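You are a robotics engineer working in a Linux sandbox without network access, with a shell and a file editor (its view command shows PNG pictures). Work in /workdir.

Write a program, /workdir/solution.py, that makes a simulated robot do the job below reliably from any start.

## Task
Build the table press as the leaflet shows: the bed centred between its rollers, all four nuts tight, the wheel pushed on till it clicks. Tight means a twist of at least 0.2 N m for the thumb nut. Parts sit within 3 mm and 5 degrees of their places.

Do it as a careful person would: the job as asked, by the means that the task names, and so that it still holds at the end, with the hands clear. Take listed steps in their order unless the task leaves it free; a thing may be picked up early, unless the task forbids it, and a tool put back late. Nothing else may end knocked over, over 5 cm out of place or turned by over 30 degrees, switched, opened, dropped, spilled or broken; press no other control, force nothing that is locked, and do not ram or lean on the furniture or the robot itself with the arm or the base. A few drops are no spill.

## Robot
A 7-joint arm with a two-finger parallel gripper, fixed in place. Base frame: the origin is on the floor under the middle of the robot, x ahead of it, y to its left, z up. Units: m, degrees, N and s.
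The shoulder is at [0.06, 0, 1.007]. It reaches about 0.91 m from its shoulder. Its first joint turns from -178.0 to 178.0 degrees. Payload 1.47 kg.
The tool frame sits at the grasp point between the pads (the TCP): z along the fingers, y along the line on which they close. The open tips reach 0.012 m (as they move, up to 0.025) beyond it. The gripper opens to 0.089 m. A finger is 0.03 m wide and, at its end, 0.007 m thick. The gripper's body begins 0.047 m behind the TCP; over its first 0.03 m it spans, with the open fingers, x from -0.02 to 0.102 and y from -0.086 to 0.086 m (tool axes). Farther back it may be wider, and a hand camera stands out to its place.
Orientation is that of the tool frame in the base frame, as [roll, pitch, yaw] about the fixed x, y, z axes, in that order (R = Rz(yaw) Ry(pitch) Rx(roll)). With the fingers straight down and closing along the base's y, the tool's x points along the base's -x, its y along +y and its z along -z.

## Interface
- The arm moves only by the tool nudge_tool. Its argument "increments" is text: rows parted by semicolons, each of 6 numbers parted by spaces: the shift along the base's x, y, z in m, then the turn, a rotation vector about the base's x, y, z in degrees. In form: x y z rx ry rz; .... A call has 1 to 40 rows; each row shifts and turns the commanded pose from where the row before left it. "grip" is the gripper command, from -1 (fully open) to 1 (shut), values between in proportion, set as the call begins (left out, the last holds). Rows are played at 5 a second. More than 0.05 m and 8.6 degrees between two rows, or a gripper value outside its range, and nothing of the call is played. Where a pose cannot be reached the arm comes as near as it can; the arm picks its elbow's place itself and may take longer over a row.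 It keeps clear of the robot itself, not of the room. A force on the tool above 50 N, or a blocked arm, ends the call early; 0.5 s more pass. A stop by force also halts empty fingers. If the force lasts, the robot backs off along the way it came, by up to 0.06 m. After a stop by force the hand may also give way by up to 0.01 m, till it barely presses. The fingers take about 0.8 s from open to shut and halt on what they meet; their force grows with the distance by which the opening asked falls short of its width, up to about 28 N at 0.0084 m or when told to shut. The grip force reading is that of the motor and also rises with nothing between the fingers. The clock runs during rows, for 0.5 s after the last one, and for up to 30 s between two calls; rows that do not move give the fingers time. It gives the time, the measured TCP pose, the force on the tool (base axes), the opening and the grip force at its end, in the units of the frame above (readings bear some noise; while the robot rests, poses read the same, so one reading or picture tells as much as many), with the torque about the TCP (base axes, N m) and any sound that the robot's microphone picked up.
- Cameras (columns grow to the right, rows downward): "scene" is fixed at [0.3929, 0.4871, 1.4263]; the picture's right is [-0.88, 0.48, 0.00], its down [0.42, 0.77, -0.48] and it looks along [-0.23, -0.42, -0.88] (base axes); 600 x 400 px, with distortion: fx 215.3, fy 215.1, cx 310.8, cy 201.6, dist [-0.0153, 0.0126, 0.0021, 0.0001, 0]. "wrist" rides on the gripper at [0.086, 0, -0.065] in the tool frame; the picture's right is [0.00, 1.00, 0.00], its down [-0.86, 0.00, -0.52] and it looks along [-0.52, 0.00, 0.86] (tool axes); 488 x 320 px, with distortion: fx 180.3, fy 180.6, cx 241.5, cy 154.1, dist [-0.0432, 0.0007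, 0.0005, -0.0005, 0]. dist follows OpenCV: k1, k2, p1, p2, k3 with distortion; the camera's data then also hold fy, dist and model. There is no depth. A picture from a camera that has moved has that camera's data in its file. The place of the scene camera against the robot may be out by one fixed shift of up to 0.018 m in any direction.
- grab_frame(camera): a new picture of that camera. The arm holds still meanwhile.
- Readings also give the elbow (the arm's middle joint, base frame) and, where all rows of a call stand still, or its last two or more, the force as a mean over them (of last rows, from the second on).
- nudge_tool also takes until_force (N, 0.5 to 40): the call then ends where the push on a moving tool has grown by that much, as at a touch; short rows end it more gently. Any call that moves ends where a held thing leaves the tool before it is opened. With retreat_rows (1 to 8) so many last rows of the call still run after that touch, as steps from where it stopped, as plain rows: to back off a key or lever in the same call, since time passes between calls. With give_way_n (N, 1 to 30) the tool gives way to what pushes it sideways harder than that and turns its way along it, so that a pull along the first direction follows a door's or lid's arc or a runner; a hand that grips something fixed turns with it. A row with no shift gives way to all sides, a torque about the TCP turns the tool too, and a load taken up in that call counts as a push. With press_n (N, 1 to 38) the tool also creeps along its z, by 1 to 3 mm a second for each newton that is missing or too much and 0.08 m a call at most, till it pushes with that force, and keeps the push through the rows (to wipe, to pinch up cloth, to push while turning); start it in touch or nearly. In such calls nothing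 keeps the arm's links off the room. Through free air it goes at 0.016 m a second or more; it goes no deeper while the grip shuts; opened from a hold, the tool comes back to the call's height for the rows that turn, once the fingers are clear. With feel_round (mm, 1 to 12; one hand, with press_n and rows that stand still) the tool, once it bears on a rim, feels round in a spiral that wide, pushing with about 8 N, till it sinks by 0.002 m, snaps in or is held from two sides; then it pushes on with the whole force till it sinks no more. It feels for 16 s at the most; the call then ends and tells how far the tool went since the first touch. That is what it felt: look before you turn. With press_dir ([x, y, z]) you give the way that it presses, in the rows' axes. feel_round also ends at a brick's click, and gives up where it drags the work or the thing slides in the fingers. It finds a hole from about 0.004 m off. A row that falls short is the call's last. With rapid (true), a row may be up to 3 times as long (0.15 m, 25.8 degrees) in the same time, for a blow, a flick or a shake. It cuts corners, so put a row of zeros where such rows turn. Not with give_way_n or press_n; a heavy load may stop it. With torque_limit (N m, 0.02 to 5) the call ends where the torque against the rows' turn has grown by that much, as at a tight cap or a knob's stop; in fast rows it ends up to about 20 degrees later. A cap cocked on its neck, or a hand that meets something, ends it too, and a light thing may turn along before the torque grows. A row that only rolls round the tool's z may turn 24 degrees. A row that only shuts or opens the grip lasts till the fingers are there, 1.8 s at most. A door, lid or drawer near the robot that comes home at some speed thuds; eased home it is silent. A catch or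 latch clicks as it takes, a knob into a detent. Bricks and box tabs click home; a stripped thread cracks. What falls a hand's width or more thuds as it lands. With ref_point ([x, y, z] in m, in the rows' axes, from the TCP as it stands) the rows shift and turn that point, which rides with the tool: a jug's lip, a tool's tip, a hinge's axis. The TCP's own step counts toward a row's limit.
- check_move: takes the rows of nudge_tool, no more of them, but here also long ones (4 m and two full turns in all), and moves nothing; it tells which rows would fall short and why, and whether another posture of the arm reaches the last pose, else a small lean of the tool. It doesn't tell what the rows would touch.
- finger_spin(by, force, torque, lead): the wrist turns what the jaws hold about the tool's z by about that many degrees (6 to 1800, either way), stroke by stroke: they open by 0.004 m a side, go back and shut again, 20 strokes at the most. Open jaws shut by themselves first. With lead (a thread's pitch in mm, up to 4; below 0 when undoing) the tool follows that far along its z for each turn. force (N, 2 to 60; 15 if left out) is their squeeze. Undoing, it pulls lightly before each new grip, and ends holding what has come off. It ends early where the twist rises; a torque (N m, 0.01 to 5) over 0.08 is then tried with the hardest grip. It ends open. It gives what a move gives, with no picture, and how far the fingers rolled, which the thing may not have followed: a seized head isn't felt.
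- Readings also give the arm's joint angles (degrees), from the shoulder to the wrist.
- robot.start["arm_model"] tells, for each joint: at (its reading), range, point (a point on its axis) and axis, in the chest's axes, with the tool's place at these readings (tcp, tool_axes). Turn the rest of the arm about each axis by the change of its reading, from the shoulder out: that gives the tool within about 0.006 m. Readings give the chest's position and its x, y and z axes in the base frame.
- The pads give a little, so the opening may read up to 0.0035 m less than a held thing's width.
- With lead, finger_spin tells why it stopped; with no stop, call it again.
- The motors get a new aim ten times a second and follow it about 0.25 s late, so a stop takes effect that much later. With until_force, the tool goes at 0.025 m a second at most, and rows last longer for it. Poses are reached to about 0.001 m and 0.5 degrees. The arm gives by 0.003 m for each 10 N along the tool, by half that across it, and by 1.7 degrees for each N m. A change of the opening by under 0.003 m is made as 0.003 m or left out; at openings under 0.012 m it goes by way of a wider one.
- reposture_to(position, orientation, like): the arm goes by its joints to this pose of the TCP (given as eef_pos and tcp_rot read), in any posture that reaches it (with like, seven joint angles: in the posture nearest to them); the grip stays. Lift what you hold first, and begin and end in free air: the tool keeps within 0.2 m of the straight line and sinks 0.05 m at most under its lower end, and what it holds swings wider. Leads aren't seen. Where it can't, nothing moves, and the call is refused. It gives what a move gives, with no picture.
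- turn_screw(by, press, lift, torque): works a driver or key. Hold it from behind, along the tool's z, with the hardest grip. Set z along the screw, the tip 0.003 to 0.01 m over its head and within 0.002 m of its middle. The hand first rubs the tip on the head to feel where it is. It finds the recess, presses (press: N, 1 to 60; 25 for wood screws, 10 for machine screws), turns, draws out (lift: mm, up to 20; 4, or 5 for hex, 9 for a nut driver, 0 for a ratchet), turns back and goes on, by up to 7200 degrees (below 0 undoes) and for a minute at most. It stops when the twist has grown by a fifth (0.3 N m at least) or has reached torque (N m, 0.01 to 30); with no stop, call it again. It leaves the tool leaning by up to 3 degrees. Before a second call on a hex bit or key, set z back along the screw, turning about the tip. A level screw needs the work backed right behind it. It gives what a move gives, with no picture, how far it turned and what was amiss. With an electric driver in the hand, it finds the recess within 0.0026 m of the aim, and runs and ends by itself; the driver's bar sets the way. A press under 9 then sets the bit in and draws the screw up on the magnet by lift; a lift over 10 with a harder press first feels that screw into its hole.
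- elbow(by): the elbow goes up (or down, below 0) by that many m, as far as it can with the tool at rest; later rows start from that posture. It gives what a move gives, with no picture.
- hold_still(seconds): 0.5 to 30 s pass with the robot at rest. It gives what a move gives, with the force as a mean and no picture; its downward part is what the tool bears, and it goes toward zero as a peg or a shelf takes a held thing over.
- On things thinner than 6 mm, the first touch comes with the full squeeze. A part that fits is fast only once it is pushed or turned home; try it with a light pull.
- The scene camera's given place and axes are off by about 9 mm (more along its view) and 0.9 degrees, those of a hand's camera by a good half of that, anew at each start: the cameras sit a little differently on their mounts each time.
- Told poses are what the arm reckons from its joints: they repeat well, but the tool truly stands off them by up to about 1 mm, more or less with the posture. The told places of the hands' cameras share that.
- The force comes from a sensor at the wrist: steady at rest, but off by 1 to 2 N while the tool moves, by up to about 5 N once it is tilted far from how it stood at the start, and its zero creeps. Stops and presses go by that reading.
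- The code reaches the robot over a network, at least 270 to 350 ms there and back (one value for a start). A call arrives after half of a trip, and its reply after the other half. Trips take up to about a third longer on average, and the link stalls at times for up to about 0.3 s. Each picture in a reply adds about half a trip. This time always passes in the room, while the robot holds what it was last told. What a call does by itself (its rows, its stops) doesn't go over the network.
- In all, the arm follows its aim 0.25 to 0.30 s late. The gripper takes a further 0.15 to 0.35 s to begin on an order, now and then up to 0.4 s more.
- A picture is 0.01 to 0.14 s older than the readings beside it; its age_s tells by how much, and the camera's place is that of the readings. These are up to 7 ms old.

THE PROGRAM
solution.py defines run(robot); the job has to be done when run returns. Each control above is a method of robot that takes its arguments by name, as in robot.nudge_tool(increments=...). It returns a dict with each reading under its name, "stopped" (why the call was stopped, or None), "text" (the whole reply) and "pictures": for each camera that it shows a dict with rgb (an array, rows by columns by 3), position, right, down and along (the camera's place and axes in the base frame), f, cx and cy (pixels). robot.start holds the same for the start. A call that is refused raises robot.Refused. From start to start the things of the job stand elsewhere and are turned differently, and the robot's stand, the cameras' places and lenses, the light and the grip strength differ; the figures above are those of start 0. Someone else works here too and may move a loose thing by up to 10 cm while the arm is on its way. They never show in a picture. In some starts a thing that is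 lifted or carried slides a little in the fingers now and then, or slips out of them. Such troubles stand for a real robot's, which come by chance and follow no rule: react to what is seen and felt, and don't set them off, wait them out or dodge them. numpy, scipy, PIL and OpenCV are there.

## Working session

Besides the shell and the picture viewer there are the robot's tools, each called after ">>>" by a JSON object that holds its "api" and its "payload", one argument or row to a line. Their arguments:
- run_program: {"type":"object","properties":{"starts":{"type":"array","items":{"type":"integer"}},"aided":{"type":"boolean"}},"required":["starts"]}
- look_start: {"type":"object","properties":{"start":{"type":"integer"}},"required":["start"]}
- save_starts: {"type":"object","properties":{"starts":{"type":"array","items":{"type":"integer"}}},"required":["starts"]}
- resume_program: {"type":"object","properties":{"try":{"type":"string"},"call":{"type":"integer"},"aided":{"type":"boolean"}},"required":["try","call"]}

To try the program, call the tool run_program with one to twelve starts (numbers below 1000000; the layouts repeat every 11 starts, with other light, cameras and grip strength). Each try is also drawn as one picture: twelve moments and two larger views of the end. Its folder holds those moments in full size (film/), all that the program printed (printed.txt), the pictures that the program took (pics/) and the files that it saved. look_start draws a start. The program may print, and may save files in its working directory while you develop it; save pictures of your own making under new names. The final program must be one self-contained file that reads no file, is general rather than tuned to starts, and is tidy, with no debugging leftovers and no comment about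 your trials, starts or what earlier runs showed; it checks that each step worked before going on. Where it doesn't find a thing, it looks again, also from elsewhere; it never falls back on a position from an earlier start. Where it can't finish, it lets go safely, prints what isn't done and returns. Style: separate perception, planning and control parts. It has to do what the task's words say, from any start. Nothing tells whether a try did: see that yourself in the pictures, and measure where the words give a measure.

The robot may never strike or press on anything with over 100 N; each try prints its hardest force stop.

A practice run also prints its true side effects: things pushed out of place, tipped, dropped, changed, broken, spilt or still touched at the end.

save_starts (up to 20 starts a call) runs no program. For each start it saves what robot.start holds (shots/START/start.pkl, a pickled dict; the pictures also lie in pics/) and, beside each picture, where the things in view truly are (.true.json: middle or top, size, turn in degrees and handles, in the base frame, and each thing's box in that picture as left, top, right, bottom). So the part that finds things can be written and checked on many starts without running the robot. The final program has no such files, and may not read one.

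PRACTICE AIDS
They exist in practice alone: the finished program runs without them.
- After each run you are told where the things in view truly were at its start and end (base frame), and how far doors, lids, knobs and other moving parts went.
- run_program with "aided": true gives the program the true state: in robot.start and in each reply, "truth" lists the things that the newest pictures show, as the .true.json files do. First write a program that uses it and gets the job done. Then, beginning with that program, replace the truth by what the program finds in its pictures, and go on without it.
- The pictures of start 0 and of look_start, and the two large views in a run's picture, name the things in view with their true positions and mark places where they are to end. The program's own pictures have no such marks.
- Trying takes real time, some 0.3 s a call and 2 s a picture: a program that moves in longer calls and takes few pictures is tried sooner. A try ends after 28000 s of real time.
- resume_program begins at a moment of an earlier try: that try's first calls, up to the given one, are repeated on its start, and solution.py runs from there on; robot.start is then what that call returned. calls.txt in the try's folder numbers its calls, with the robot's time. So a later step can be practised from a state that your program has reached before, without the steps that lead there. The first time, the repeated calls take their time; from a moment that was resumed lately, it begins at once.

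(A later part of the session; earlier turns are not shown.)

```bash
cd /workdir/dev; cat src/h_job.py | head -520
```

```text
# =============================================================================
# 5. The job
# =============================================================================

TRIES = 10


class Job:
    """Builds the press, seat by seat."""

    def __init__(self, robot):
        self.arm = Arm(robot)
        self.room = self.press = None
        self.done = []                          # the seats whose parts have been checked
        self.shaken = False                     # whether the step in hand has had a setback
        self.shunned = []                       # tool poses at which a grasp came to nothing
        self.last_seen = {}                     # for each kind of part, where one has gone missing
        self.picked = collections.Counter()     # how often each thing has been tried

    # ---- looking ----

    def travel(self, goal):
        """Goes to a pose round all that is known, after a step aside if something hangs over the hand or its load."""
        arm, held = self.arm, self.arm.load and self.arm.load.thing
        others = obstacles(self.room, held) if self.room else BENCH
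        for _ in range(2):
            legs = held and plan_carry(arm.model, self.room, held, arm.tool, goal, arm.body)
            legs = legs or plan_route(arm.model, arm.tool, goal, arm.body, others)
            if legs is not None:
                return arm.travel(legs, goal)
            arm.go(sidestep(arm.tool, arm.body, others), 4 * MM, 6)
        raise Setback('no clear way for the hand')

    def pictures_from(self, tools):
        """Views, with the fingers out of the way, from as many of some tool poses as the arm gets to."""
        views = []
        for tool in tools:
            with contextlib.suppress(Setback):
                self.travel(tool)
                if self.arm.opening < WIDEST - 5 * MM:
                    self.arm.set_opening(WIDEST)
                views.append(self.arm.picture())
        if not views:
            raise Setback('no viewpoint is within reach')
        return views

    def look_at(self, point, span, count):
        arm = self.arm
        tools = viewpoints(arm.model, arm.mount, point, span, hand(WIDEST) + fingers(arm.opening), obstacles(self.room), count)
        if len(tools) > 1 and angle(arm.tool, tools[-1]) < angle(arm.tool, tools[0]):
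            tools.reverse()
        return self.pictures_from(tools)

    def study_base(self):
        """Calibrates the camera on views from all round the base."""
        self.press = Press(self.room.all(BASE)[0])
        base = self.press.base
        for _ in range(3):
            views = self.look_at(base.middle - 0.03 * Z, 0.2, 6)
            if calibrate(base, views, self.room.solids(base, BOARD)):
                return
            self.press.find_again(views, self.room)
        raise Setback('the base is not to be made out')

    def survey(self):
        """Finds the base and then all the other things, looking from elsewhere while any is lacking."""
        arm, views = self.arm, []
        for sweep in range(3):
            tools = survey_poses(arm.model, arm.mount, sweep)
            if not views:
                with contextlib.suppress(Setback):
                    arm.repose(tools[0])
            views += self.pictures_from(tools)
            arm.mount.balance(views)
            self.room = Room(views)
            take_stock(self.room, views, LANDMARKS)
            if self.room.all(BASE):
                self.study_base()
                self.room = Room(views, self.room.things)
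                if take_stock(self.room, views, KIT):
                    break
        if not self.room.all(BASE):
            raise Setback('the base is not to be seen')
        self.room.clutter = clutter(self.room, views)

    def view_press(self, point, span, count, doubtful=None):
        """Views of a point on the press. They settle where the press stands, even if it has been moved."""
        press, own = self.press, carry(inverse(self.press.base.pose), point)
        for enough in (FAIRLY, FAINTLY, BARELY):
            views = self.look_at(carry(press.base.pose, own), span, count)
            if press.follow(views, self.room, doubtful, enough):
                return views
            press.find_again(self.look_at(press.base.middle, 0.3, 3), self.room)
        raise Setback('the press is not to be found')

    def loose(self):
        return [thing for thing in self.room.things if thing.part.holds and thing not in self.press.things]

    def confirm(self, thing, fallen):
        """Measures a loose thing from close by, and what it may have knocked in a fall; or forgets it if it isn't there."""
        with contextlib.suppress(Setback):
            views = self.look_at(thing.middle, 0.09 + 1.2 * thing.part.shape.radius, 3 + fallen)
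            if recognise(thing, views, self.room, fallen):
                for other in self.loose() if fallen else ():
                    if other is not thing and thing.solids.gaps(other.solids).min() < 0.025:
                        recognise(other, views, self.room)
                tell_apart(self.room)
                return True
        self.forget(thing)
        return False

    def forget(self, thing):
        self.room.things.remove(thing)
        self.last_seen.setdefault(thing.part, thing.middle)

    def search_for(self, part):
        """Finds a part that has been moved or has fallen, round where it last was and then all over the bench."""
        arm, room = self.arm, self.room
        spot, views, refuted = np.r_[self.last_seen.get(part, self.press.base.middle)[:2], BENCH_HEIGHT], [], []
        for sweep, radius in enumerate((0.16, 0.45, 1.2, 1.2)):
            views += self.pictures_from(survey_poses(arm.model, arm.mount, sweep - 1)) if sweep else self.look_at(spot, 0.28, 5)
            for thing in sightings(part, views, spot, radius, room):
                if len(refuted) < 3 * sweep + 3 and all(np.linalg.norm(thing.middle - place) > 0.02 for place in refuted):
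                    refuted.append(thing.middle)
                    room.things.append(thing)
                    if self.confirm(thing, True):
                        self.last_seen.pop(part, None)
                        return thing
        raise Setback(f'the {part.name} is not to be found')

    def choose(self, part, thing=None):
        """A loose part of a kind, freshly measured: the one given, or one that lies on the press, or the least tried."""
        def rank(other):
            return other is not thing, not self.press.bears(other), self.picked[other], distance(other.pose, self.press.base.pose)

        for _ in range(6):
            thing = min((other for other in self.loose() if other.part is part), key=rank, default=None)
            if thing is None or not self.confirm(thing, self.picked[thing] > 0):
                thing = self.search_for(part)
            if thing.part is part:
                return thing
        raise Setback(f'no {part.name} is to be seen')

    # ---- taking and putting ----

    def reach_for(self, thing, grasp, width):
        """Brings the open fingers round a thing, after a last look at it."""
        arm = self.arm
        arm.set_opening(opened(width))
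        self.travel(grasp @ shift(0, 0, -BACK_OFF))
        where = still_there(thing, arm.picture(), self.room)
        if where is None:
            raise Setback(f'the {thing.part.name} has been moved')
        grasp, thing.pose = shift(where[:3, 3] - thing.pose[:3, 3]) @ grasp, where
        arm.go(grasp @ shift(0, 0, -0.03), force=6)
        if not arm.go(grasp, 2 * MM, 5) and distance(arm.tool, grasp) > 2 * MM:
            self.shunned.append(grasp)
            raise Setback(f'the fingers met something beside the {thing.part.name}')

    def grasp(self, thing, transfer):
        thing.pose = transfer.source
        self.reach_for(thing, transfer.source @ transfer.grasp, transfer.hold.width)
        self.arm.grip(thing, transfer.hold, transfer.grasp)

    def take(self, thing, transfer):
        """Grasps a thing and lifts it. If it is stuck or doesn't sit firmly in the fingers, puts it back."""
        arm = self.arm
        self.grasp(thing, transfer)
        taken = arm.tool
        lifted = arm.go(shift(transfer.lift) @ taken, 4 * MM, 20)
        if not lifted or (transfer.hold.exact and not (self.see_load(arm.picture()) and arm.load.slid < 7 * MM)):
            arm.go(taken, 2 * MM, 5 if lifted else 30)
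            self.let_go()
            self.shunned.append(taken)
            raise Setback(f'the {thing.part.name} does not come up as it should')

    def see_load(self, view):
        return self.arm.load.update(view, self.room.solids(self.arm.load.thing, BOARD))

    def let_go(self, wide=False):
        """Opens the fingers a little, or as far as there is room, and draws them back."""
        arm = self.arm
        arm.relax()
        if arm.shut:
            opening = opened(arm.opening + 1 * MM)
            while wide and opening < WIDEST and room_left(hand(opened(opening)), arm.tool, obstacles(self.room))[0] > NEAR_MISS:
                opening = opened(opening)
            arm.set_opening(opening)
        arm.go(arm.tool @ shift(0, 0, -BACK_OFF), 5 * MM)

    def set_down(self, where):
        """Puts the load on the bench."""
        arm = self.arm
        goal = arm.load.tool_for(where)
        self.travel(shift(0.035 * Z) @ goal)
        arm.go(shift(0.018 * Z) @ goal, force=5)
        arm.go(shift(-0.015 * Z) @ goal, 1 * MM, 3)
        self.let_go(wide=at_rest(arm.load.thing.part, where) is None)

    def park(self):
        """Puts the load on a bare place, to be taken anew."""
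        arm, load = self.arm, self.arm.load
        arm.go(shift(taking(load.thing.part, load.thing.pose, obstacles(self.room, load.thing)).way) @ arm.tool, 3 * MM, 20)
        self.see_load(arm.picture())
        where = plan_parking(arm.model, self.room, load.thing, load.pose, hand(opened(load.width)))
        if where is not None:
            self.set_down(where)

    def shove(self, thing):
        """Pushes a thing that lies too snugly to be grasped into the open."""
        arm, plan = self.arm, plan_shove(self.arm.model, self.room, thing)
        if plan:
            tool, push = plan
            arm.set_opening(0)
            self.travel(shift(0.03 * Z) @ tool)
            if arm.go(tool, 2 * MM, 4):
                arm.go(shift(push + 0.01 * unit(push)) @ tool, 3 * MM, 10)
                thing.pose = shift(push * min(distance(tool, arm.tool) / np.linalg.norm(push), 1)) @ thing.pose
                arm.go(shift(0.03 * Z - 0.01 * unit(push)) @ arm.tool)

    def free_hand(self):
        """Gets the hand empty and clear, whatever it was doing."""
        arm = self.arm
            if arm.load:
                self.park()
        with contextlib.suppress(Setback):
            if arm.load:
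                arm.go(shift((BENCH_HEIGHT - lowest(arm.body, arm.tool) - 0.01) * Z) @ arm.tool, 2 * MM, 3)
        with contextlib.suppress(Setback):
            self.let_go()

    def fetch(self, seat):
        """Takes a part in a grasp that suits its seat, setting it down and taking it anew if need be."""
        thing = None
        for _ in range(4):
            thing = self.choose(seat.part, thing)
            self.picked[thing] += 1
            target = seating(seat, self.press, obstacles(self.room, thing))
            transfer, final = plan_fetch(self.arm.model, self.room, thing, target, self.shunned)
            if transfer is None:
                if not self.shunned:
                    self.shove(thing)
                self.shunned.clear()
                raise Setback(f'no grasp suits the {seat.part.name}')
            self.take(thing, transfer)
            if final:
                return transfer
            self.set_down(transfer.target)
        raise Setback(f'the {seat.part.name} does not come within reach')

    # ---- seating ----

    def aim(self, seat, planned):
        """From a new picture, the tool's pose at which the load will sit on its seat."""
        arm, press, view = self.arm, self.press, self.arm.picture()
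        if not self.see_load(view):
            raise Setback(f'the {seat.part.name} has swung in the fingers')
        if not press.follow([view], self.room):
            raise Setback('the press has been moved')
        for carrier in seat.carriers:
            press.refine(carrier, [view], self.room, 0.4)
        goal = arm.load.tool_for(press.target(seat) @ planned)
        if room_left(hand(opened(arm.load.width, 2 * MM)), goal, obstacles(self.room, arm.load.thing))[0] < -0.5 * MM:
            raise Setback(f'the {seat.part.name} has slid in the fingers')
        return goal

    def bring(self, seat, planned):
        """Brings the load in line with its seat, just short of it. Gives the tool's pose at the seat."""
        way, goal = self.press.way(seat), self.arm.load.tool_for(self.press.target(seat) @ planned)
        lead_in = 0.025 * Z if seat.part is not WHEEL else 0.009 * way
        self.travel(shift(seat.entry * way + lead_in) @ goal)
        for height in (0.008, 0.004):
            goal = self.aim(seat, planned)
            self.arm.go(shift((seat.entry + height) * way) @ goal, 2 * MM, 4)
        return goal

    def slide_in(self, seat, goal, down_to):
        """Slides the load on to its seat, feeling for the gap at a rim and yielding where it binds. Tells if it got there."""
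        arm, way = self.arm, self.press.way(seat)

        def height():
            return (arm.tool[:3, 3] - goal[:3, 3]) @ way

        arm.rest()
        free, force, arm.clicked = (arm.force, arm.moment), 3, False
        for _ in range(10):
            stages = [(min(seat.rims) * MM - 5 * MM, 1 * MM), (down_to + 5 * MM, 2 * MM), (down_to - 2 * MM, 1 * MM)]
            for end, step in stages:
                if down_to - 3 * MM < end < height() and not arm.go(shift(end * way) @ goal, step, force):
                    break
            if height() < down_to + 2.4 * MM or (seat.part is WHEEL and arm.clicked):
                return True
            rim = min(seat.rims, key=lambda rim: abs(rim * MM - height()))
            directions = [self.press.base.pose[:3, :3] @ direction for direction in seat.rims[rim]]
            if height() > rim * MM - 3 * MM:
                if not arm.feel_for_gap(way, search_pattern(directions)):
                    break
            else:
                arm.give_way(way, *free)
                force = min(force + 4, 11 if seat.part is WHEEL else 19)
            goal = shift(-height() * way) @ arm.tool
        return height() < down_to + 7 * MM and seat.part is not NUT

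    def place(self, seat, planned):
        """Puts the load on its seat, drawing back and aiming anew if it doesn't go."""
        down_to = {NUT: seat.entry - 4 * MM, WHEEL: 3 * MM}.get(seat.part, 0)
        for _ in range(2):
            goal = self.bring(seat, planned)
            if self.slide_in(seat, goal, down_to):
                return goal
            self.draw_back(seat, goal)
        raise Setback(f'the {seat.part.name} does not go on to its seat')

    def draw_back(self, seat, goal):
        arm, way = self.arm, self.press.way(seat)
        arm.relax()
        arm.go(shift((seat.entry + 0.009 - (arm.tool[:3, 3] - goal[:3, 3]) @ way) * way) @ arm.tool, 2 * MM, 20)

    def make_room(self):
        """Draws the press by the frame in the hand, if the wheel couldn't be put on where it stands."""
        arm, press = self.arm, self.press
        path = plan_elbow_room(arm.model, self.room, press, arm.tool, hand(arm.opening))
        if path:
            held = inverse(press.base.pose) @ arm.tool
            arm.play([where @ held for where in path], until_force=35)
            arm.relax()
            press.move_to(on_bench(arm.tool @ inverse(held)))
            arm.load.thing.pose = arm.tool @ arm.load.pose

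    def click_home(self, seat, goal):
        """Pushes the wheel along its axle, harder each time, till it clicks."""
        arm, way = self.arm, self.press.way(seat)
        for force in (4, 10, 17, 25, 35):
            if not arm.clicked:
                arm.go(shift(-(5 * MM + 2 * GIVE * force) * way) @ goal, 0.8 * MM, force)
        if not arm.clicked:
            self.draw_back(seat, goal)
            raise Setback('the wheel does not click')

    def tighten(self, seat):
        """Spins a nut down, held by its middle, till it is tight. One that jams is undone a little and spun down again."""
        arm, nut = self.arm, self.press.fitted[seat]
        if np.linalg.norm(arm.load.pose[:2, 3]) > 1.2 * MM or arm.load.slid > 1.5 * MM or angle_of(arm.tool[:3, 2], -Z) > 2.5:
            self.let_go()
            self.take_again(seat)
        grasp, jammed = arm.tool, False
        above = grasp[2, 3] - nut.pose[2, 3]
        for _ in range(3):
            if jammed:
                arm.spin(-540)
            tight = any(arm.spin(1800) for _ in range(5))
            nut.pose = self.press.target(seat)
            self.let_go()
            height = self.sound(seat)
            if tight and height < ON_SEAT[1]:
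                return
            jammed = tight
            grasp = pose(grasp[:3, :3], nut.pose[:3, 3] + above * Z)
            self.reach_for(nut, grasp, NUT.holds[0].width)
        raise Setback('the nut does not come tight')

    def sound(self, seat):
        """Looks at the part on a seat, and gives its height over it."""
        thing = self.press.fitted[seat]
        views = self.view_press(thing.middle, 0.12 + seat.part.shape.radius, 4 if seat is BED_SEAT else 2, thing)
        if self.press.sound(seat, views, self.room) < SEEN:
            raise Setback(f'the {seat.part.name} is not to be seen on its seat')
        return self.press.height(seat)

    def take_again(self, seat):
        """Takes hold of the part on a seat. Gives the tool's pose at which it will be home."""
        arm, press, thing = self.arm, self.press, self.press.fitted[seat]
        here = Station(equal_poses(seat.part, thing.pose), 0 * Z, obstacles(self.room, thing), True, seat.part is NUT)
        transfer = plan_transfer(arm.model, seat.part, here, here)
        if transfer is None:
            raise Setback(f'no grasp suits the {seat.part.name} on its seat')
        self.grasp(thing, transfer)
        return shift(-press.height(seat) * press.way(seat)) @ arm.tool

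    def centre_bed(self, tolerance):
        """Shifts the bed by a handle till it lies in the middle."""
        for _ in range(3):
            if self.press.misfit(BED_SEAT)[0] < tolerance:
                return
            try:
                self.take_again(BED_SEAT)
                self.arm.slide_to(self.press.bed_place())
            finally:
                self.let_go()
            self.sound(BED_SEAT)

    def secure(self, seat, goal):
        """Does what is left to do once the part in the fingers is on its seat, lets go and checks it."""
        if seat.part is NUT:
            self.tighten(seat)
        else:
            if seat is SEATS[0]:
                self.make_room()
            if seat is BED_SEAT:
                self.arm.slide_to(self.press.bed_place())
            if seat.part is WHEEL:
                self.click_home(seat, goal)
            self.let_go()
            self.sound(seat)
        if seat is BED_SEAT:
            self.centre_bed(0.9 * MM)
        if not self.press.is_home(seat):
            raise Setback(f'the {seat.part.name} is off its seat')

    def stays_on(self, seat, thing):
        """Whether a part that was left or dropped over its seat is seen to be on it."""
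        press = self.press
        off = press.target(seat)[:3, 3] - thing.pose[:3, 3]
        if np.linalg.norm(np.cross(off, press.way(seat))) < 6 * MM:
            press.fitted[seat], thing.pose = thing, shift(off) @ thing.pose
            with contextlib.suppress(Setback):
                self.sound(seat)
                if seat.part in (NUT, WHEEL) or press.is_home(seat):
                    return True
            del press.fitted[seat]
        return False

    def fit(self, seat):
        """One step of the leaflet, from finding the part, wherever an earlier try has left it, to seeing it in its place."""
        arm, press = self.arm, self.press
        fallen, arm.dropped = arm.dropped, None
        left = press.fitted.pop(seat, fallen)
        if left and self.stays_on(seat, left):
            if seat is SEATS[0] or seat.part is NUT or (seat.part is WHEEL and not arm.clicked):
                self.secure(seat, self.take_again(seat))
            return
        if fallen:
            self.forget(fallen)
            self.search_for(fallen.part)
        if self.shaken:
            self.view_press(press.base.middle, 0.24, 2)
        transfer = self.fetch(seat)
        goal = self.place(seat, inverse(press.target(seat)) @ transfer.target)
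        press.fitted[seat] = arm.load.thing
        self.secure(seat, goal)

    def finish(self):
        """Sees that the bed has stayed in the middle, and takes the hand away."""
        self.sound(BED_SEAT)
        self.centre_bed(1.8 * MM)
        self.travel(survey_poses(self.arm.model, self.arm.mount, 0)[1])

    def persist(self, step, *arguments):
        """Does a step, and after a setback frees the hand and begins it anew."""
        for attempt in range(TRIES):
            self.shaken = attempt > 0
            try:
                return step(*arguments)
            except Exception as setback:
                print(f'Setback: {setback}.')
                self.free_hand()
        raise Setback(f'{TRIES} tries in a row have failed')

    def build(self):
        self.persist(self.survey)
        for seat in SEATS:
            self.persist(self.fit, seat)
            self.done.append(seat)
        self.persist(self.finish)


def run(robot):
    job = Job(robot)
    try:
        job.build()
        print('The press is built.')
    except Setback as setback:
        lacking = [seat.part.name for seat in SEATS if seat not in job.done] or ['the last check of the bed']
        print(f'Stopped: {setback}. Not done: {", ".join(lacking)}.')
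```

```bash
cd /workdir/dev; cat src/e_measure.py; cat src/g_control.py
```

```text
def take_stock(room, views, kit):
    """Adds to the room whatever of a kit it lacks and the views show. Tells whether it is all there."""
    for parts, count in kit:
        lacking = count - len(room.all(*parts))
        if lacking > 0:
            room.things += find(parts, lacking, views, np.zeros(2), FARTHEST, room)
    for thing in room.all(LEAFLET, BOARD):
        anchor(thing, views, room.solids(thing, BOARD))
    tell_apart(room)
    return all(len(room.all(*parts)) >= count for parts, count in kit)


def clutter(room, views):
    """Whatever else takes up much room on the bench, as a row of boxes."""
    places, known = at_height(room.cells, 0), room.solids()
    seen, bench = (colour_map(views, colour, places, known.grown(3 * MM), 1) for colour in ('any', 'bench'))
    covered = (seen > 0.6) & (bench < 0.08) & (room.inland.ravel() > 0) & ~known.grown(0.02).contain(places)
    patches = cv2.morphologyEx(covered.reshape(room.bare.shape).astype(np.uint8), cv2.MORPH_OPEN, np.ones((13, 13)))
    boxes = []
    for row in range(0, len(patches), 8):
        count, labels = cv2.connectedComponents(patches[row:row + 8])
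        for cells in (room.cells[row:row + 8][labels == label] / MM for label in range(1, count)):
            boxes.append(box(*zip(cells.min(0) - 4, cells.max(0) + 4), (0, 70)))
    return joined(boxes).at(shift(BENCH_HEIGHT * Z))


def tell_apart(room):
    """From afar a block passes for a nut: of too many of one kind, the least convincing are of the other."""
    for part, other in ((NUT, BLOCK), (BLOCK, NUT)):
        wanted = sum(seat.part is part for seat in SEATS)
        for thing in sorted(room.all(part), key=lambda thing: -thing.score)[wanted:]:
            thing.part, thing.pose, thing.score = other, shift(thing.middle - other.shape.middle), 0


# ---- measuring from close by ----

# How well a thing has been seen, as the share of its outline that the pictures show.
BARELY, FAINTLY, FAIRLY, SEEN, CLEARLY = 0.27, 0.3, 0.36, 0.42, 0.48
ON_SEAT = (2.7 * MM, 3.2 * MM, 5)       # how far a part may seem off its seat: sideways, in height and in degrees


def on_bench(where):
    return pose(turn(Z, heading(where[:3, 0]))[:3, :3], [*where[:2, 3], BENCH_HEIGHT])


def calibrate(base, views, screen):
    """Finds the camera's true place on the hand together with the base's on the bench. Tells whether they agree."""
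    mount = views[0].mount
    for reaches in ((18, 13, 9, 6, 4), (4, 3, 2.5)):
        body, = fit([Body(BASE.shape, on_bench(base.pose), (10, 10, 0.5, 0.3, 0.3, 5))], views, screen, reaches, calibrate=True)
        base.pose = body.pose
    if body.support < SEEN:
        mount.place = mount.told.copy()
    return body.support >= SEEN


def anchor(thing, views, screen):
    """Fits a thing that can only stand upright on the bench."""
    thing.pose = fit([Body(thing.part.shape, on_bench(thing.pose), (20, 20, 0.5, 0.1, 0.1, 5))], views, screen, (10, 7, 4, 2.5))[0].pose


def at_rest(part, where):
    """The pose exactly level and on the bench or a board, if it is nearly so; or else None."""
    middle = carry(where, part.shape.middle)
    axis = where[:3, np.abs(where[2, :3]).argmax()]
    if part.round_about is X:
        level = aligning(where[:3, 0], where[:3, 0] * [1, 1, 0], middle) @ where
    else:
        level = aligning(axis * np.sign(axis[2]), Z, middle) @ where
    underside = -part.shape.solids.at(level).extent(-Z)
    drop = min((underside - height for height in part.heights), key=abs)
    if np.radians(angle(level, where)) * part.shape.radius < 1.4 * MM and abs(drop) < 2 * MM:
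        return shift(-drop * Z) @ level
    return None


def measure(part, guess, views, screen):
    """A loose part, fitted to close views from a guess at its pose."""
    body, = fit([Body(part.shape, guess, (6, 6, 6, 12, 12, 12))], views, screen, (7, 4, 2.5))
    level = at_rest(part, body.pose)
    if level is not None:
        body, = fit([Body(part.shape, level, (3, 3, 0.6, 0.3, 0.3, 5))], views, screen, (2.5, 2.5))
    return Thing(part, body.pose, body.support * np.sqrt(colour_share(part, body.pose, views, screen)))


def sightings(part, views, spot, radius, room):
    """Things that might be a part that has been moved or has fallen, within a radius of a spot; the likeliest first."""
    things, screen = find(look_alikes(part), 2, views, spot, radius, room, any_way_up=True), room.solids(BOARD)
    near = views_of(spot + 0.05 * Z, views, Solids(), 7)
    for guess in search_tumbled(part, near, spot, min(radius, 0.22), screen, 10):
        things.append(measure(part, guess, near, screen))
    return sorted((thing for thing in things if thing.score > 0.15 and not room.holds_twin(thing)), key=lambda thing: -thing.score)


def recognise(thing, views, room, fallen=False):
    """Settles what a thing is and how it lies, if close views show it about where it was thought to be."""
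    screen, solid, radius = room.solids(thing, BOARD), BENCH + room.solids(thing).boxed(), thing.part.shape.radius
    found = []

    def weigh(part, guesses, odds=1.0):
        for guess in guesses:
            seen = measure(part, guess, views, screen)
            sunk = seen.solids.boxed().gaps(solid).min() < -4 * MM
            seen.score *= 0 if room.holds_twin(seen, thing) else 0.7 if sunk else 1
            found.append((seen.score * odds, seen))
        return max(found, key=lambda pair: pair[0])[1]

    best = weigh(thing.part, [thing.pose])
    for part in look_alikes(thing.part):
        ups = part.ups if fallen else part.ups[:part.usual_ups]
        best = weigh(part, search(part, views, thing.middle, max(0.008, 0.3 * radius), screen, ups, len(ups) + 1))
    if fallen or best.score < CLEARLY:
        for part in look_alikes(thing.part):
            tumbled = search_tumbled(part, views, thing.middle, 0.01 + 0.6 * radius, screen, 6)
            if tumbled:
                weigh(part, tumbled, 0.85)
                best = weigh(part, search_level(part, views, carry(tumbled[0], part.shape.middle), screen), 0.95)
    if best.score > FAINTLY:
        thing.part, thing.pose, thing.score = best.part, best.pose, 1 + best.score
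    return best.score > FAINTLY


def still_there(thing, view, room):
    """The thing's pose as one more view shows it, or None if it has gone from there."""
    body, = fit([Body(thing.part.shape, thing.pose, (0.5, 0.5, 0.5, 0.3, 0.3, 0.5))], [view], room.solids(thing, BOARD), (3, 2.5))
    return body.pose if body.support > min(SEEN, 0.7 * (thing.score - 1)) or body.count < 15 else None


def measure_held(part, expected, view, screen):
    """A part's pose in the tool's frame, where it was or else where it has clearly slid or swung to."""
    swivel = part.shape.radius / 0.025                      # the long ones turn in the fingers more readily
    rolls = range(-24, 25, 6) if part is WHEEL else [0]     # and a round hub rolls between the pads
    slides = np.array([(x, 0, z) for x in range(-10, 11, 2) for z in range(-6, 19, 2)]) * MM

    def fitted(guess, play):
        return fit([Body(part.shape, guess, (play, 0.3, play, 0.6, play * swivel, 0.6), True)], [view], screen, (5, 3, 2.5))[0]

    def searched(turns, sags):
        guesses = []
        for turned, sag, rolled in itertools.product(turns, sags, rolls):
            guess = shift(sag * view.tool[2, :3] * [-1, 0, -1]) @ turn(Y, turned, PADS) @ expected @ turn(Z, rolled)
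            scores = outline_scores(part.shape, view.tool @ guess, slides @ view.tool[:3, :3].T, [view], screen, 1.2 * MM, True)
            guesses.append((scores.max() - np.sqrt(abs(turned) + abs(rolled)) / 70, shift(slides[scores.argmax()]) @ guess))
        return max((fitted(guess, 1.5) for _, guess in sorted(guesses, key=lambda item: -item[0])[:5]), key=lambda body: body.support)

    best = fitted(expected, 0.45)
    for turns, sags in ((np.arange(-7, 8) * swivel, [0]), (range(-75, 76, 5), (0, 0.013, 0.026))):
        slid = searched(turns, sags)
        if slid.support > best.support + 0.14:
            best = slid
        if best.support > FAINTLY or best.count < 30:
            break
    return best


class Press:
    """The base and the parts that have been put on it."""

    def __init__(self, base):
        self.base, self.fitted = base, {}

    @property
    def things(self):
        return [self.base, *self.fitted.values()]

    def way(self, seat):
        return self.base.pose[:3, :3] @ seat.way

    def target(self, seat):
        """Where a seat is, going by what carries it."""
        bases = [nearest_alike(carrier.part, self.fitted[carrier].pose, self.base.pose @ carrier.place) @ inverse(carrier.place)
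                 for carrier in seat.carriers] or [self.base.pose]
        return blend(bases[0], bases[-1], 0.5) @ seat.place

    def bed_place(self):
        return nearest_alike(BED, self.base.pose @ BED_SEAT.place, self.fitted[BED_SEAT].pose)

    def bears(self, thing):
        return bool((np.abs(carry(inverse(self.base.pose), thing.middle)[:2]) < [0.1, 0.075]).all())

    def shape(self, without=None):
        placed = [(thing.part.shape, inverse(self.base.pose) @ thing.pose) for thing in self.things if thing is not without]
        return Shape([shape.solids.at(t) for shape, t in placed], [shape.holes.at(t) for shape, t in placed], 2.5)

    def move_to(self, where):
        motion = where @ inverse(self.base.pose)
        for thing in self.things:
            thing.pose = motion @ thing.pose

    def follow(self, views, room, doubtful=None, enough=FAIRLY):
        """Fits the press as a whole, but for a doubtful part, to views. Tells whether they show it about where it was."""
        body = Body(self.shape(doubtful), on_bench(self.base.pose), (4, 4, 0.7, 0.2, 0.2, 2))
        fit([body], views, room.solids(*(thing for thing in self.things if thing is not doubtful), BOARD))
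        if body.support > enough:
            self.move_to(body.pose)
        return body.support > enough

    def find_again(self, views, room):
        """Searches views for the press after it has been moved. Tells whether it is found."""
        whole = Part('press', self.shape(), BASE.swatches, ONE_WAY, heights=BASE.heights)
        found = best_match(whole, views, self.base.middle, 0.12, room.solids(*self.things, BOARD))
        if found.score > 0.2:
            self.move_to(on_bench(found.pose))
        return found.score > 0.2

    def sound(self, seat, views, room):
        """Finds how far along its way in the part on a seat has got. Tells how well the views show it."""
        thing, way = self.fitted[seat], self.way(seat)
        home = shift(-self.height(seat) * way) @ thing.pose
        offsets = np.outer(np.arange(-2 * MM, seat.entry + 3 * MM, MM), way)
        scores = outline_scores(seat.part.shape, home, offsets, views, room.solids(thing, BOARD), 1.2 * MM)
        found = []
        for guess in (thing.pose, shift(offsets[scores.argmax()]) @ home):
            thing.pose = guess
            found.append((self.refine(seat, views, room, 2), thing.pose))
        support, thing.pose = found[found[1][0] > found[0][0] + 0.05]
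        return support

    def refine(self, seat, views, room, play):
        """Fits the part on a seat by itself, within a play (mm) of where it was. Tells how well the views show it."""
        thing = self.fitted[seat]
        swivel = np.degrees(play * MM / thing.part.shape.radius)
        body = Body(thing.part.shape, thing.pose, (play, play, play, swivel, swivel, swivel))
        fit([body], views, room.solids(thing, BOARD), (2.5 + play, 2.5))
        thing.pose = body.pose
        return body.support

    def height(self, seat):
        return (self.fitted[seat].pose[:3, 3] - self.target(seat)[:3, 3]) @ self.way(seat)

    def misfit(self, seat):
        """How far the part on a seat is from where the leaflet has it: sideways and in height (m), and in degrees."""
        thing, wanted = self.fitted[seat], self.base.pose @ seat.place
        off = thing.middle - carry(wanted, seat.part.shape.middle)
        turned = angle_of(thing.pose[:3, 2], wanted[:3, 2]) if seat.part is WHEEL else mismatch(seat.part, thing.pose, wanted)[1]
        height = thing.middle[2] - carry(self.target(seat), seat.part.shape.middle)[2]
        return float(np.linalg.norm(off[:2])), float(abs(height)), turned

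    def is_home(self, seat):
        return not np.greater(self.misfit(seat), ON_SEAT).any()


# =============================================================================
# 4. Control
# =============================================================================

GIVE = 0.15 * MM        # per newton across the tool
GIVE_TURNING = 1.7      # degrees per newton metre
TIGHT = 0.35            # N m, with a margin over what the leaflet asks
LEAD = 1.6              # mm by which the hand sinks for each turn of a nut


class Setback(Exception):
    """A move or a check failed; the step may be tried again."""


def tool_pose(reply):
    return pose(Rotation.from_euler('xyz', reply['tcp_rot'], degrees=True).as_matrix(), reply['eef_pos'])


def rows_through(poses):
    steps = (np.r_[b[:3, 3] - a[:3, 3], np.degrees(rotation_vector(b[:3, :3] @ a[:3, :3].T))] for a, b in zip(poses, poses[1:]))
    return '; '.join(' '.join(f'{value:.6f}' for value in step) for step in steps)


def squared(seen, planned):
    """How a thing sits once the pads have squared it: as planned across them, and as it was seen along them."""
    motion = seen @ inverse(planned)
    return shift((carry(motion, PADS) - PADS) * [1, 0, 1]) @ turn(Y, np.degrees(rotation_vector(motion)[1]), PADS) @ planned


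@dataclass(eq=False)
class Load:
    """A thing in the fingers."""
    thing: Thing
    pose: np.ndarray        # in the tool's frame
    width: float

    def __post_init__(self):
        self.gripped = self.expected = self.pose

    def update(self, view, screen):
        """Sees how the thing sits now, and tells whether it could. Small changes count as errors and don't add up."""
        seen = measure_held(self.thing.part, self.expected, view, screen)
        self.pose, self.thing.pose = seen.pose, view.tool @ seen.pose
        off, turned = mismatch(self.thing.part, self.pose, self.expected)
        if off > 1.3 * MM or turned > 2:
            self.expected = self.pose
        return seen.support > BARELY or seen.count < 30

    @property
    def slid(self):
        """How far the thing has slid between the pads."""
        return float(np.linalg.norm(carry(self.pose @ inverse(self.gripped), PADS) - PADS))

    def tool_for(self, where):
        return where @ inverse(self.pose)


class Arm:
    """The robot's controls, with its latest readings."""

    def __init__(self, robot):
        self.robot, self.load, self.dropped = robot, None, None
        self.shut = self.clicked = False
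        start = robot.start
        self.read(start)
        chest = pose(np.transpose(start['chest axes']), start['chest position'])
        self.model = Kinematics(start['arm_model'], chest, self.tool, np.sign(start['pictures']['scene']['position'][1]))
        self.mount = Mount(inverse(self.tool) @ camera_pose(start['pictures']['wrist']))

    def call(self, control, **arguments):
        try:
            return getattr(self.robot, control)(**arguments)
        except self.robot.Refused as refusal:
            raise Setback(f'the robot refused a move ({refusal})') from None

    def read(self, reply):
        self.tool, self.angles = tool_pose(reply), np.array(reply['joint angles'])
        self.force, self.moment = np.array(reply['wrist_force']), np.array(reply['moment'])
        self.opening = round(float(np.clip(reply['gripper_width'], 0, WIDEST)), 4)
        self.stopped = reply['stopped']
        self.ahead = 0 * Z      # how far the arm's aim has run ahead of a tool that is blocked
        self.clicked |= bool(re.search(r'heard:.*(snap|click)', reply['text']))
        if self.load:
            self.load.thing.pose = self.tool @ self.load.pose

    @property
    def carried(self):
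        return self.load.thing.part.shape.solids.at(self.load.pose) if self.load else Solids()

    @property
    def body(self):
        """The hand and its load, in the tool's frame."""
        return hand(self.opening) + self.carried.boxed()

    def picture(self):
        picture = self.call('grab_frame', camera='wrist')['pictures']['wrist']
        return View(picture, self.mount, self.tool[:3, 3], self.opening, self.carried)

    def play(self, poses, **options):
        """Leads the tool through poses and lets it come to rest. Tells whether it got through without a stop."""
        poses = [self.tool, *(step for a, b in zip([self.tool, *poses], poses) for step in straight(a, b, 0.048, 8.4)), poses[-1]]
        for k in range(0, len(poses) - 1, 40):
            rows = poses[k:k + 41]
            aim = self.ahead + (self.tool + rows[-1] - rows[0])[:3, 3]
            self.read(self.call('nudge_tool', increments=rows_through(rows), **options))
            if self.load and self.opening < self.load.width - 3 * MM:
                self.lose_hold()
            if self.stopped:
                return False
            self.ahead = aim - self.tool[:3, 3]
        return True

    def lose_hold(self):
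        """The fingers have closed further: either the load is gone, or they have it by a thinner place."""
        load, self.load = self.load, None
        self.rest()
        if self.opening < 3 * MM:
            self.dropped = load.thing
            raise Setback(f'the {load.thing.part.name} slipped out of the fingers')
        load.width, self.load = self.opening, load
        raise Setback(f'the {load.thing.part.name} has shifted in the fingers')

    def go(self, goal, step=0.012, force=12):
        """Goes straight to a pose, unless it meets something."""
        return self.play(straight(self.tool, goal, step), until_force=force)

    def rest(self):
        """Stands still, so that the force reads true."""
        self.play([self.tool] * 3)

    def repose(self, tool):
        """Goes to a pose by the joints, ending with the elbow up."""
        self.read(self.call('reposture_to', position=tool[:3, 3].tolist(), like=self.model.solve(tool)[0][0].tolist(),
                            orientation=Rotation.from_matrix(tool[:3, :3]).as_euler('xyz', degrees=True).tolist()))

    def travel(self, legs, goal):
        """Goes along some legs to a pose, feeling its way where it is down among things."""
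        for tools in legs:
            heights = [lowest(self.body, tool) for tool in tools]
            low = min(heights) < CRUISING_HEIGHT - 0.03 and (self.load or heights[-1] < heights[0] + 0.03)
            if not self.play(tools[1:], **({'until_force': 12} if low else {})):
                cramped = 'body' in self.stopped
                self.go(shift(0.03 * Z) @ self.tool, force=25)
                if cramped:
                    self.repose(shift(0.12 * Z) @ self.tool)
                raise Setback('the hand met something on its way')
            if abs(self.angles[2]) > 40 and heights[-1] > CRUISING_HEIGHT - 0.005:
                with contextlib.suppress(Setback):
                    self.repose(shift(0.04 * Z) @ self.tool)
        if distance(self.tool, goal) > 3 * MM or angle(self.tool, goal) > 1.5:
            self.go(goal)
        if distance(self.tool, goal) > 6 * MM or angle(self.tool, goal) > 3:
            raise Setback('the arm fell short')

    def set_opening(self, opening):
        self.load, self.shut = None, opening == 0
        self.read(self.call('nudge_tool', increments='0 0 0 0 0 0', grip=1 - 2 * opening / WIDEST))

    def grip(self, thing, hold, grasp):
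        """Shuts the fingers on a thing, and checks by their opening that they have it."""
        seen = inverse(self.tool) @ thing.pose
        self.set_opening(0)
        self.rest()
        slack = 3 * MM if hold.exact else 12 * MM
        if not hold.width - 3 * MM - slack < self.opening < hold.width + slack:
            raise Setback(f'the fingers missed the {thing.part.name}')
        self.load = Load(thing, squared(seen, inverse(grasp)), self.opening)

    def give_way(self, way, free_force, free_moment):
        """Yields to what pushes the tool across a way, or twists it."""
        self.rest()
        force, moment = self.force - free_force, self.moment - free_moment
        force = force - way * (force @ way)
        self.play([twist(np.r_[GIVE * force, np.radians(GIVE_TURNING) * moment], self.tool[:3, 3]) @ self.tool])

    def slide_to(self, wanted):
        """Slides the load, which rests on something level, to a pose."""
        for _ in range(4):
            where = self.load.thing.pose
            off, yaw = (wanted - where)[:3, 3] * [1, 1, 0], wrap(heading(wanted[:3, 0]) - heading(where[:3, 0]))
            if np.linalg.norm(off) < 0.4 * MM or not self.go(shift(off) @ turn(Z, yaw, where[:3, 3]) @ self.tool, 1 * MM, 20):
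                break

    def relax(self):
        """Takes back what is left of a push, so that nothing springs."""
        if np.linalg.norm(self.ahead) > 2 * MM:
            self.play([shift(-self.ahead) @ self.tool])

    def feel_for_gap(self, way, shifts):
        """From a touch on a rim, taps round about. Tells whether the load sank in somewhere."""
        touch = self.tool
        for offset in shifts:
            above = shift(1.5 * MM * way + offset) @ touch
            self.play([shift((above[:3, 3] - self.tool[:3, 3]) @ way * way) @ self.tool, above])
            self.go(shift(-4.5 * MM * way) @ above, 0.8 * MM, 3)
            if (touch[:3, 3] - self.tool[:3, 3]) @ way > 2 * MM:
                return True
        return False

    def spin(self, degrees):
        """Turns the nut between the fingers, following it along its thread. Tells whether it came tight."""
        self.load, self.shut = None, False
        self.read(self.call('finger_spin', by=degrees, force=15, torque=TIGHT, lead=LEAD * np.sign(degrees)))
        if self.opening < 3 * MM:
            raise Setback('the nut has come off its stud')
        return 'torque' in (self.stopped or '')
```

```bash
cd /workdir/dev; cat t62.py; ls ../runs | tail -12; ls ../runs/034_start57 | head -30; sed -n 495,660p ../runs/034_start57/calls.txt | cut -c1-200
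```

```text
from env import *
import sys
run=sys.argv[1]; pt=np.array(sys.argv[2].split(','),float); calls=[int(c) for c in sys.argv[3].split(',')]
st=startof(int(run.split('start')[1])); ims=[]
grabs=[int(l.split()[0]) for l in open(f'/workdir/runs/{run}/calls.txt') if 'grab_frame' in l]
files=sorted(glob.glob(f'/workdir/runs/{run}/pics/*wrist.png'),key=lambda f:int(os.path.basename(f).split('_')[0]))[1:]
print(len(grabs),len(files))
for c in calls:
    p=loadpic(files[grabs.index(c)]); m=Mount(told_mount(st)); v=oldview(p,m)
    u=v.project(pt+0.03*np.array([[1,1,0],[-1,-1,0],[1,-1,0],[-1,1,0]]))
    ims.append(overlay(v,[(NUT.shape,shift(9,9,9))],300,u,label=str(c)))
sheet(ims,cols=4)
032_start53
033_start29
033_start40
033_start47
034_start47
034_start51
034_start55
034_start57
034_start58
034_start59
034_start60
034_start62
calls.txt
film
film.png
pics
printed.txt
solution.py
495 1654.5 s nudge_tool
496 1659.1 s nudge_tool
497 1661.0 s nudge_tool
498 1661.4 s grab_frame
499 1669.8 s nudge_tool
500 1670.2 s grab_frame
501 1674.7 s nudge_tool
502 1681.4 s nudge_tool
503 1681.8 s grab_frame
504 1689.0 s nudge_tool
505 1689.4 s grab_frame
506 1693.9 s nudge_tool
507 1694.3 s grab_frame
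508 1699.8 s nudge_tool
509 1702.7 s nudge_tool
510 1711.6 s nudge_tool
511 1713.1 s nudge_tool
512 1718.6 s nudge_tool
513 1719.0 s grab_frame
514 1721.1 s nudge_tool
515 1725.3 s nudge_tool
516 1726.8 s nudge_tool
517 1728.6 s nudge_tool
518 1731.3 s nudge_tool
519 1731.7 s grab_frame
520 1745.5 s nudge_tool
521 1761.2 s nudge_tool
522 1762.5 s nudge_tool
523 1762.9 s grab_frame
524 1765.8 s nudge_tool
525 1766.1 s grab_frame
526 1768.1 s nudge_tool
527 1769.8 s nudge_tool
528 1773.0 s nudge_tool
529 1774.6 s nudge_tool
530 1777.9 s nudge_tool
531 1779.3 s nudge_tool
532 1781.5 s nudge_tool
533 1781.8 s grab_frame
534 1785.4 s nudge_tool
535 1790.1 s nudge_tool
536 1792.3 s nudge_tool
537 1792.7 s grab_frame
538 1801.0 s nudge_tool
539 1801.4 s grab_frame
540 1804.4 s nudge_tool
541 1804.8 s grab_frame
542 1813.1 s nudge_tool
543 1813.5 s grab_frame
544 1817.5 s nudge_tool
545 1817.9 s grab_frame
546 1822.5 s nudge_tool
547 1823.0 s grab_frame
548 1828.9 s nudge_tool
549 1829.3 s grab_frame
550 1833.8 s nudge_tool
551 1834.2 s grab_frame
552 1866.2 s nudge_tool
553 1868.3 s nudge_tool
554 1874.0 s nudge_tool
555 1874.4 s grab_frame
556 1876.5 s nudge_tool
557 1880.6 s nudge_tool
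558 1882.2 s nudge_tool
559 1883.8 s nudge_tool
560 1886.6 s nudge_tool
561 1887.0 s grab_frame
562 1904.2 s nudge_tool
563 1909.4 s nudge_tool
564 1911.2 s nudge_tool
565 1916.5 s nudge_tool
566 1918.1 s nudge_tool
567 1921.2 s nudge_tool
568 1924.9 s nudge_tool
569 1927.1 s nudge_tool
570 1927.5 s grab_frame
571 1932.6 s nudge_tool
572 1933.1 s grab_frame
573 1938.4 s nudge_tool
574 1938.7 s grab_frame
575 1944.9 s nudge_tool
576 1945.3 s grab_frame
577 1964.7 s nudge_tool
578 1967.3 s nudge_tool
579 1973.1 s nudge_tool
580 1979.0 s nudge_tool
581 1979.4 s grab_frame
582 1981.5 s nudge_tool
583 1985.6 s nudge_tool
584 1987.1 s nudge_tool
585 1988.7 s nudge_tool
586 1991.5 s nudge_tool
587 1992.0 s grab_frame
588 2003.3 s nudge_tool
589 2012.5 s nudge_tool
590 2014.5 s nudge_tool
591 2016.3 s nudge_tool
592 2021.4 s nudge_tool
593 2023.4 s nudge_tool
594 2026.5 s nudge_tool
595 2029.5 s nudge_tool
596 2031.3 s reposture_to
597 2037.5 s nudge_tool
598 2043.6 s nudge_tool
599 2045.5 s nudge_tool
600 2045.9 s grab_frame
601 2048.7 s nudge_tool
602 2055.7 s nudge_tool
603 2061.7 s nudge_tool
604 2062.1 s grab_frame
605 2065.4 s nudge_tool
606 2065.8 s grab_frame
607 2070.4 s nudge_tool
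608 2070.8 s grab_frame
609 2090.2 s nudge_tool
610 2093.9 s nudge_tool
611 2094.3 s grab_frame
612 2096.5 s nudge_tool
613 2100.7 s nudge_tool
614 2102.4 s nudge_tool
615 2104.1 s nudge_tool
616 2106.9 s nudge_tool
617 2107.3 s grab_frame
618 2122.3 s nudge_tool
619 2124.5 s nudge_tool
620 2124.8 s grab_frame
621 2127.8 s nudge_tool
622 2128.1 s grab_frame
623 2130.2 s nudge_tool
624 2131.9 s nudge_tool
625 2134.9 s nudge_tool
626 2136.4 s nudge_tool
627 2139.5 s nudge_tool
628 2141.0 s nudge_tool
629 2142.8 s nudge_tool
630 2143.2 s grab_frame
631 2146.6 s nudge_tool
632 2151.3 s nudge_tool
633 2153.2 s nudge_tool
634 2153.5 s grab_frame
635 2161.8 s nudge_tool
636 2162.2 s grab_frame
637 2165.3 s nudge_tool
638 2165.7 s grab_frame
639 2174.1 s nudge_tool
640 2174.5 s grab_frame
641 2178.6 s nudge_tool
642 2179.0 s grab_frame
643 2183.7 s nudge_tool
644 2184.1 s grab_frame
645 2189.8 s nudge_tool
646 2190.3 s grab_frame
647 2194.8 s nudge_tool
648 2195.2 s grab_frame
649 2227.3 s nudge_tool
650 2229.4 s nudge_tool
651 2234.1 s nudge_tool
652 2235.7 s nudge_tool
653 2236.2 s grab_frame
654 2238.3 s nudge_tool
655 2242.6 s nudge_tool
656 2244.1 s nudge_tool
657 2245.8 s nudge_tool
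658 2248.6 s nudge_tool
659 2249.0 s grab_frame
660 2253.5 s nudge_tool
```

```bash
cd /workdir/dev; cat ../runs/034_start57/printed.txt; python3 t62.py 034_start57 0.442,0.447,0.87 523,525,533,537,539,541,543,545,547,549,551,555,561,620,622,630
```

```text
Setback: no grasp suits the bearing block.
Setback: the thumb nut has been moved.
Setback: the thumb nut has been moved.
Setback: the thumb nut does not come up as it should.
Setback: the thumb nut has been moved.
Setback: the thumb nut has been moved.
Setback: the thumb nut has been moved.
Setback: the thumb nut has been moved.
Setback: the thumb nut has been moved.
Setback: the thumb nut has been moved.
Setback: the thumb nut has been moved.
Stopped: 10 tries in a row have failed. Not done: thumb nut, thumb nut, thumb nut, thumb nut, star wheel.
296 296
```

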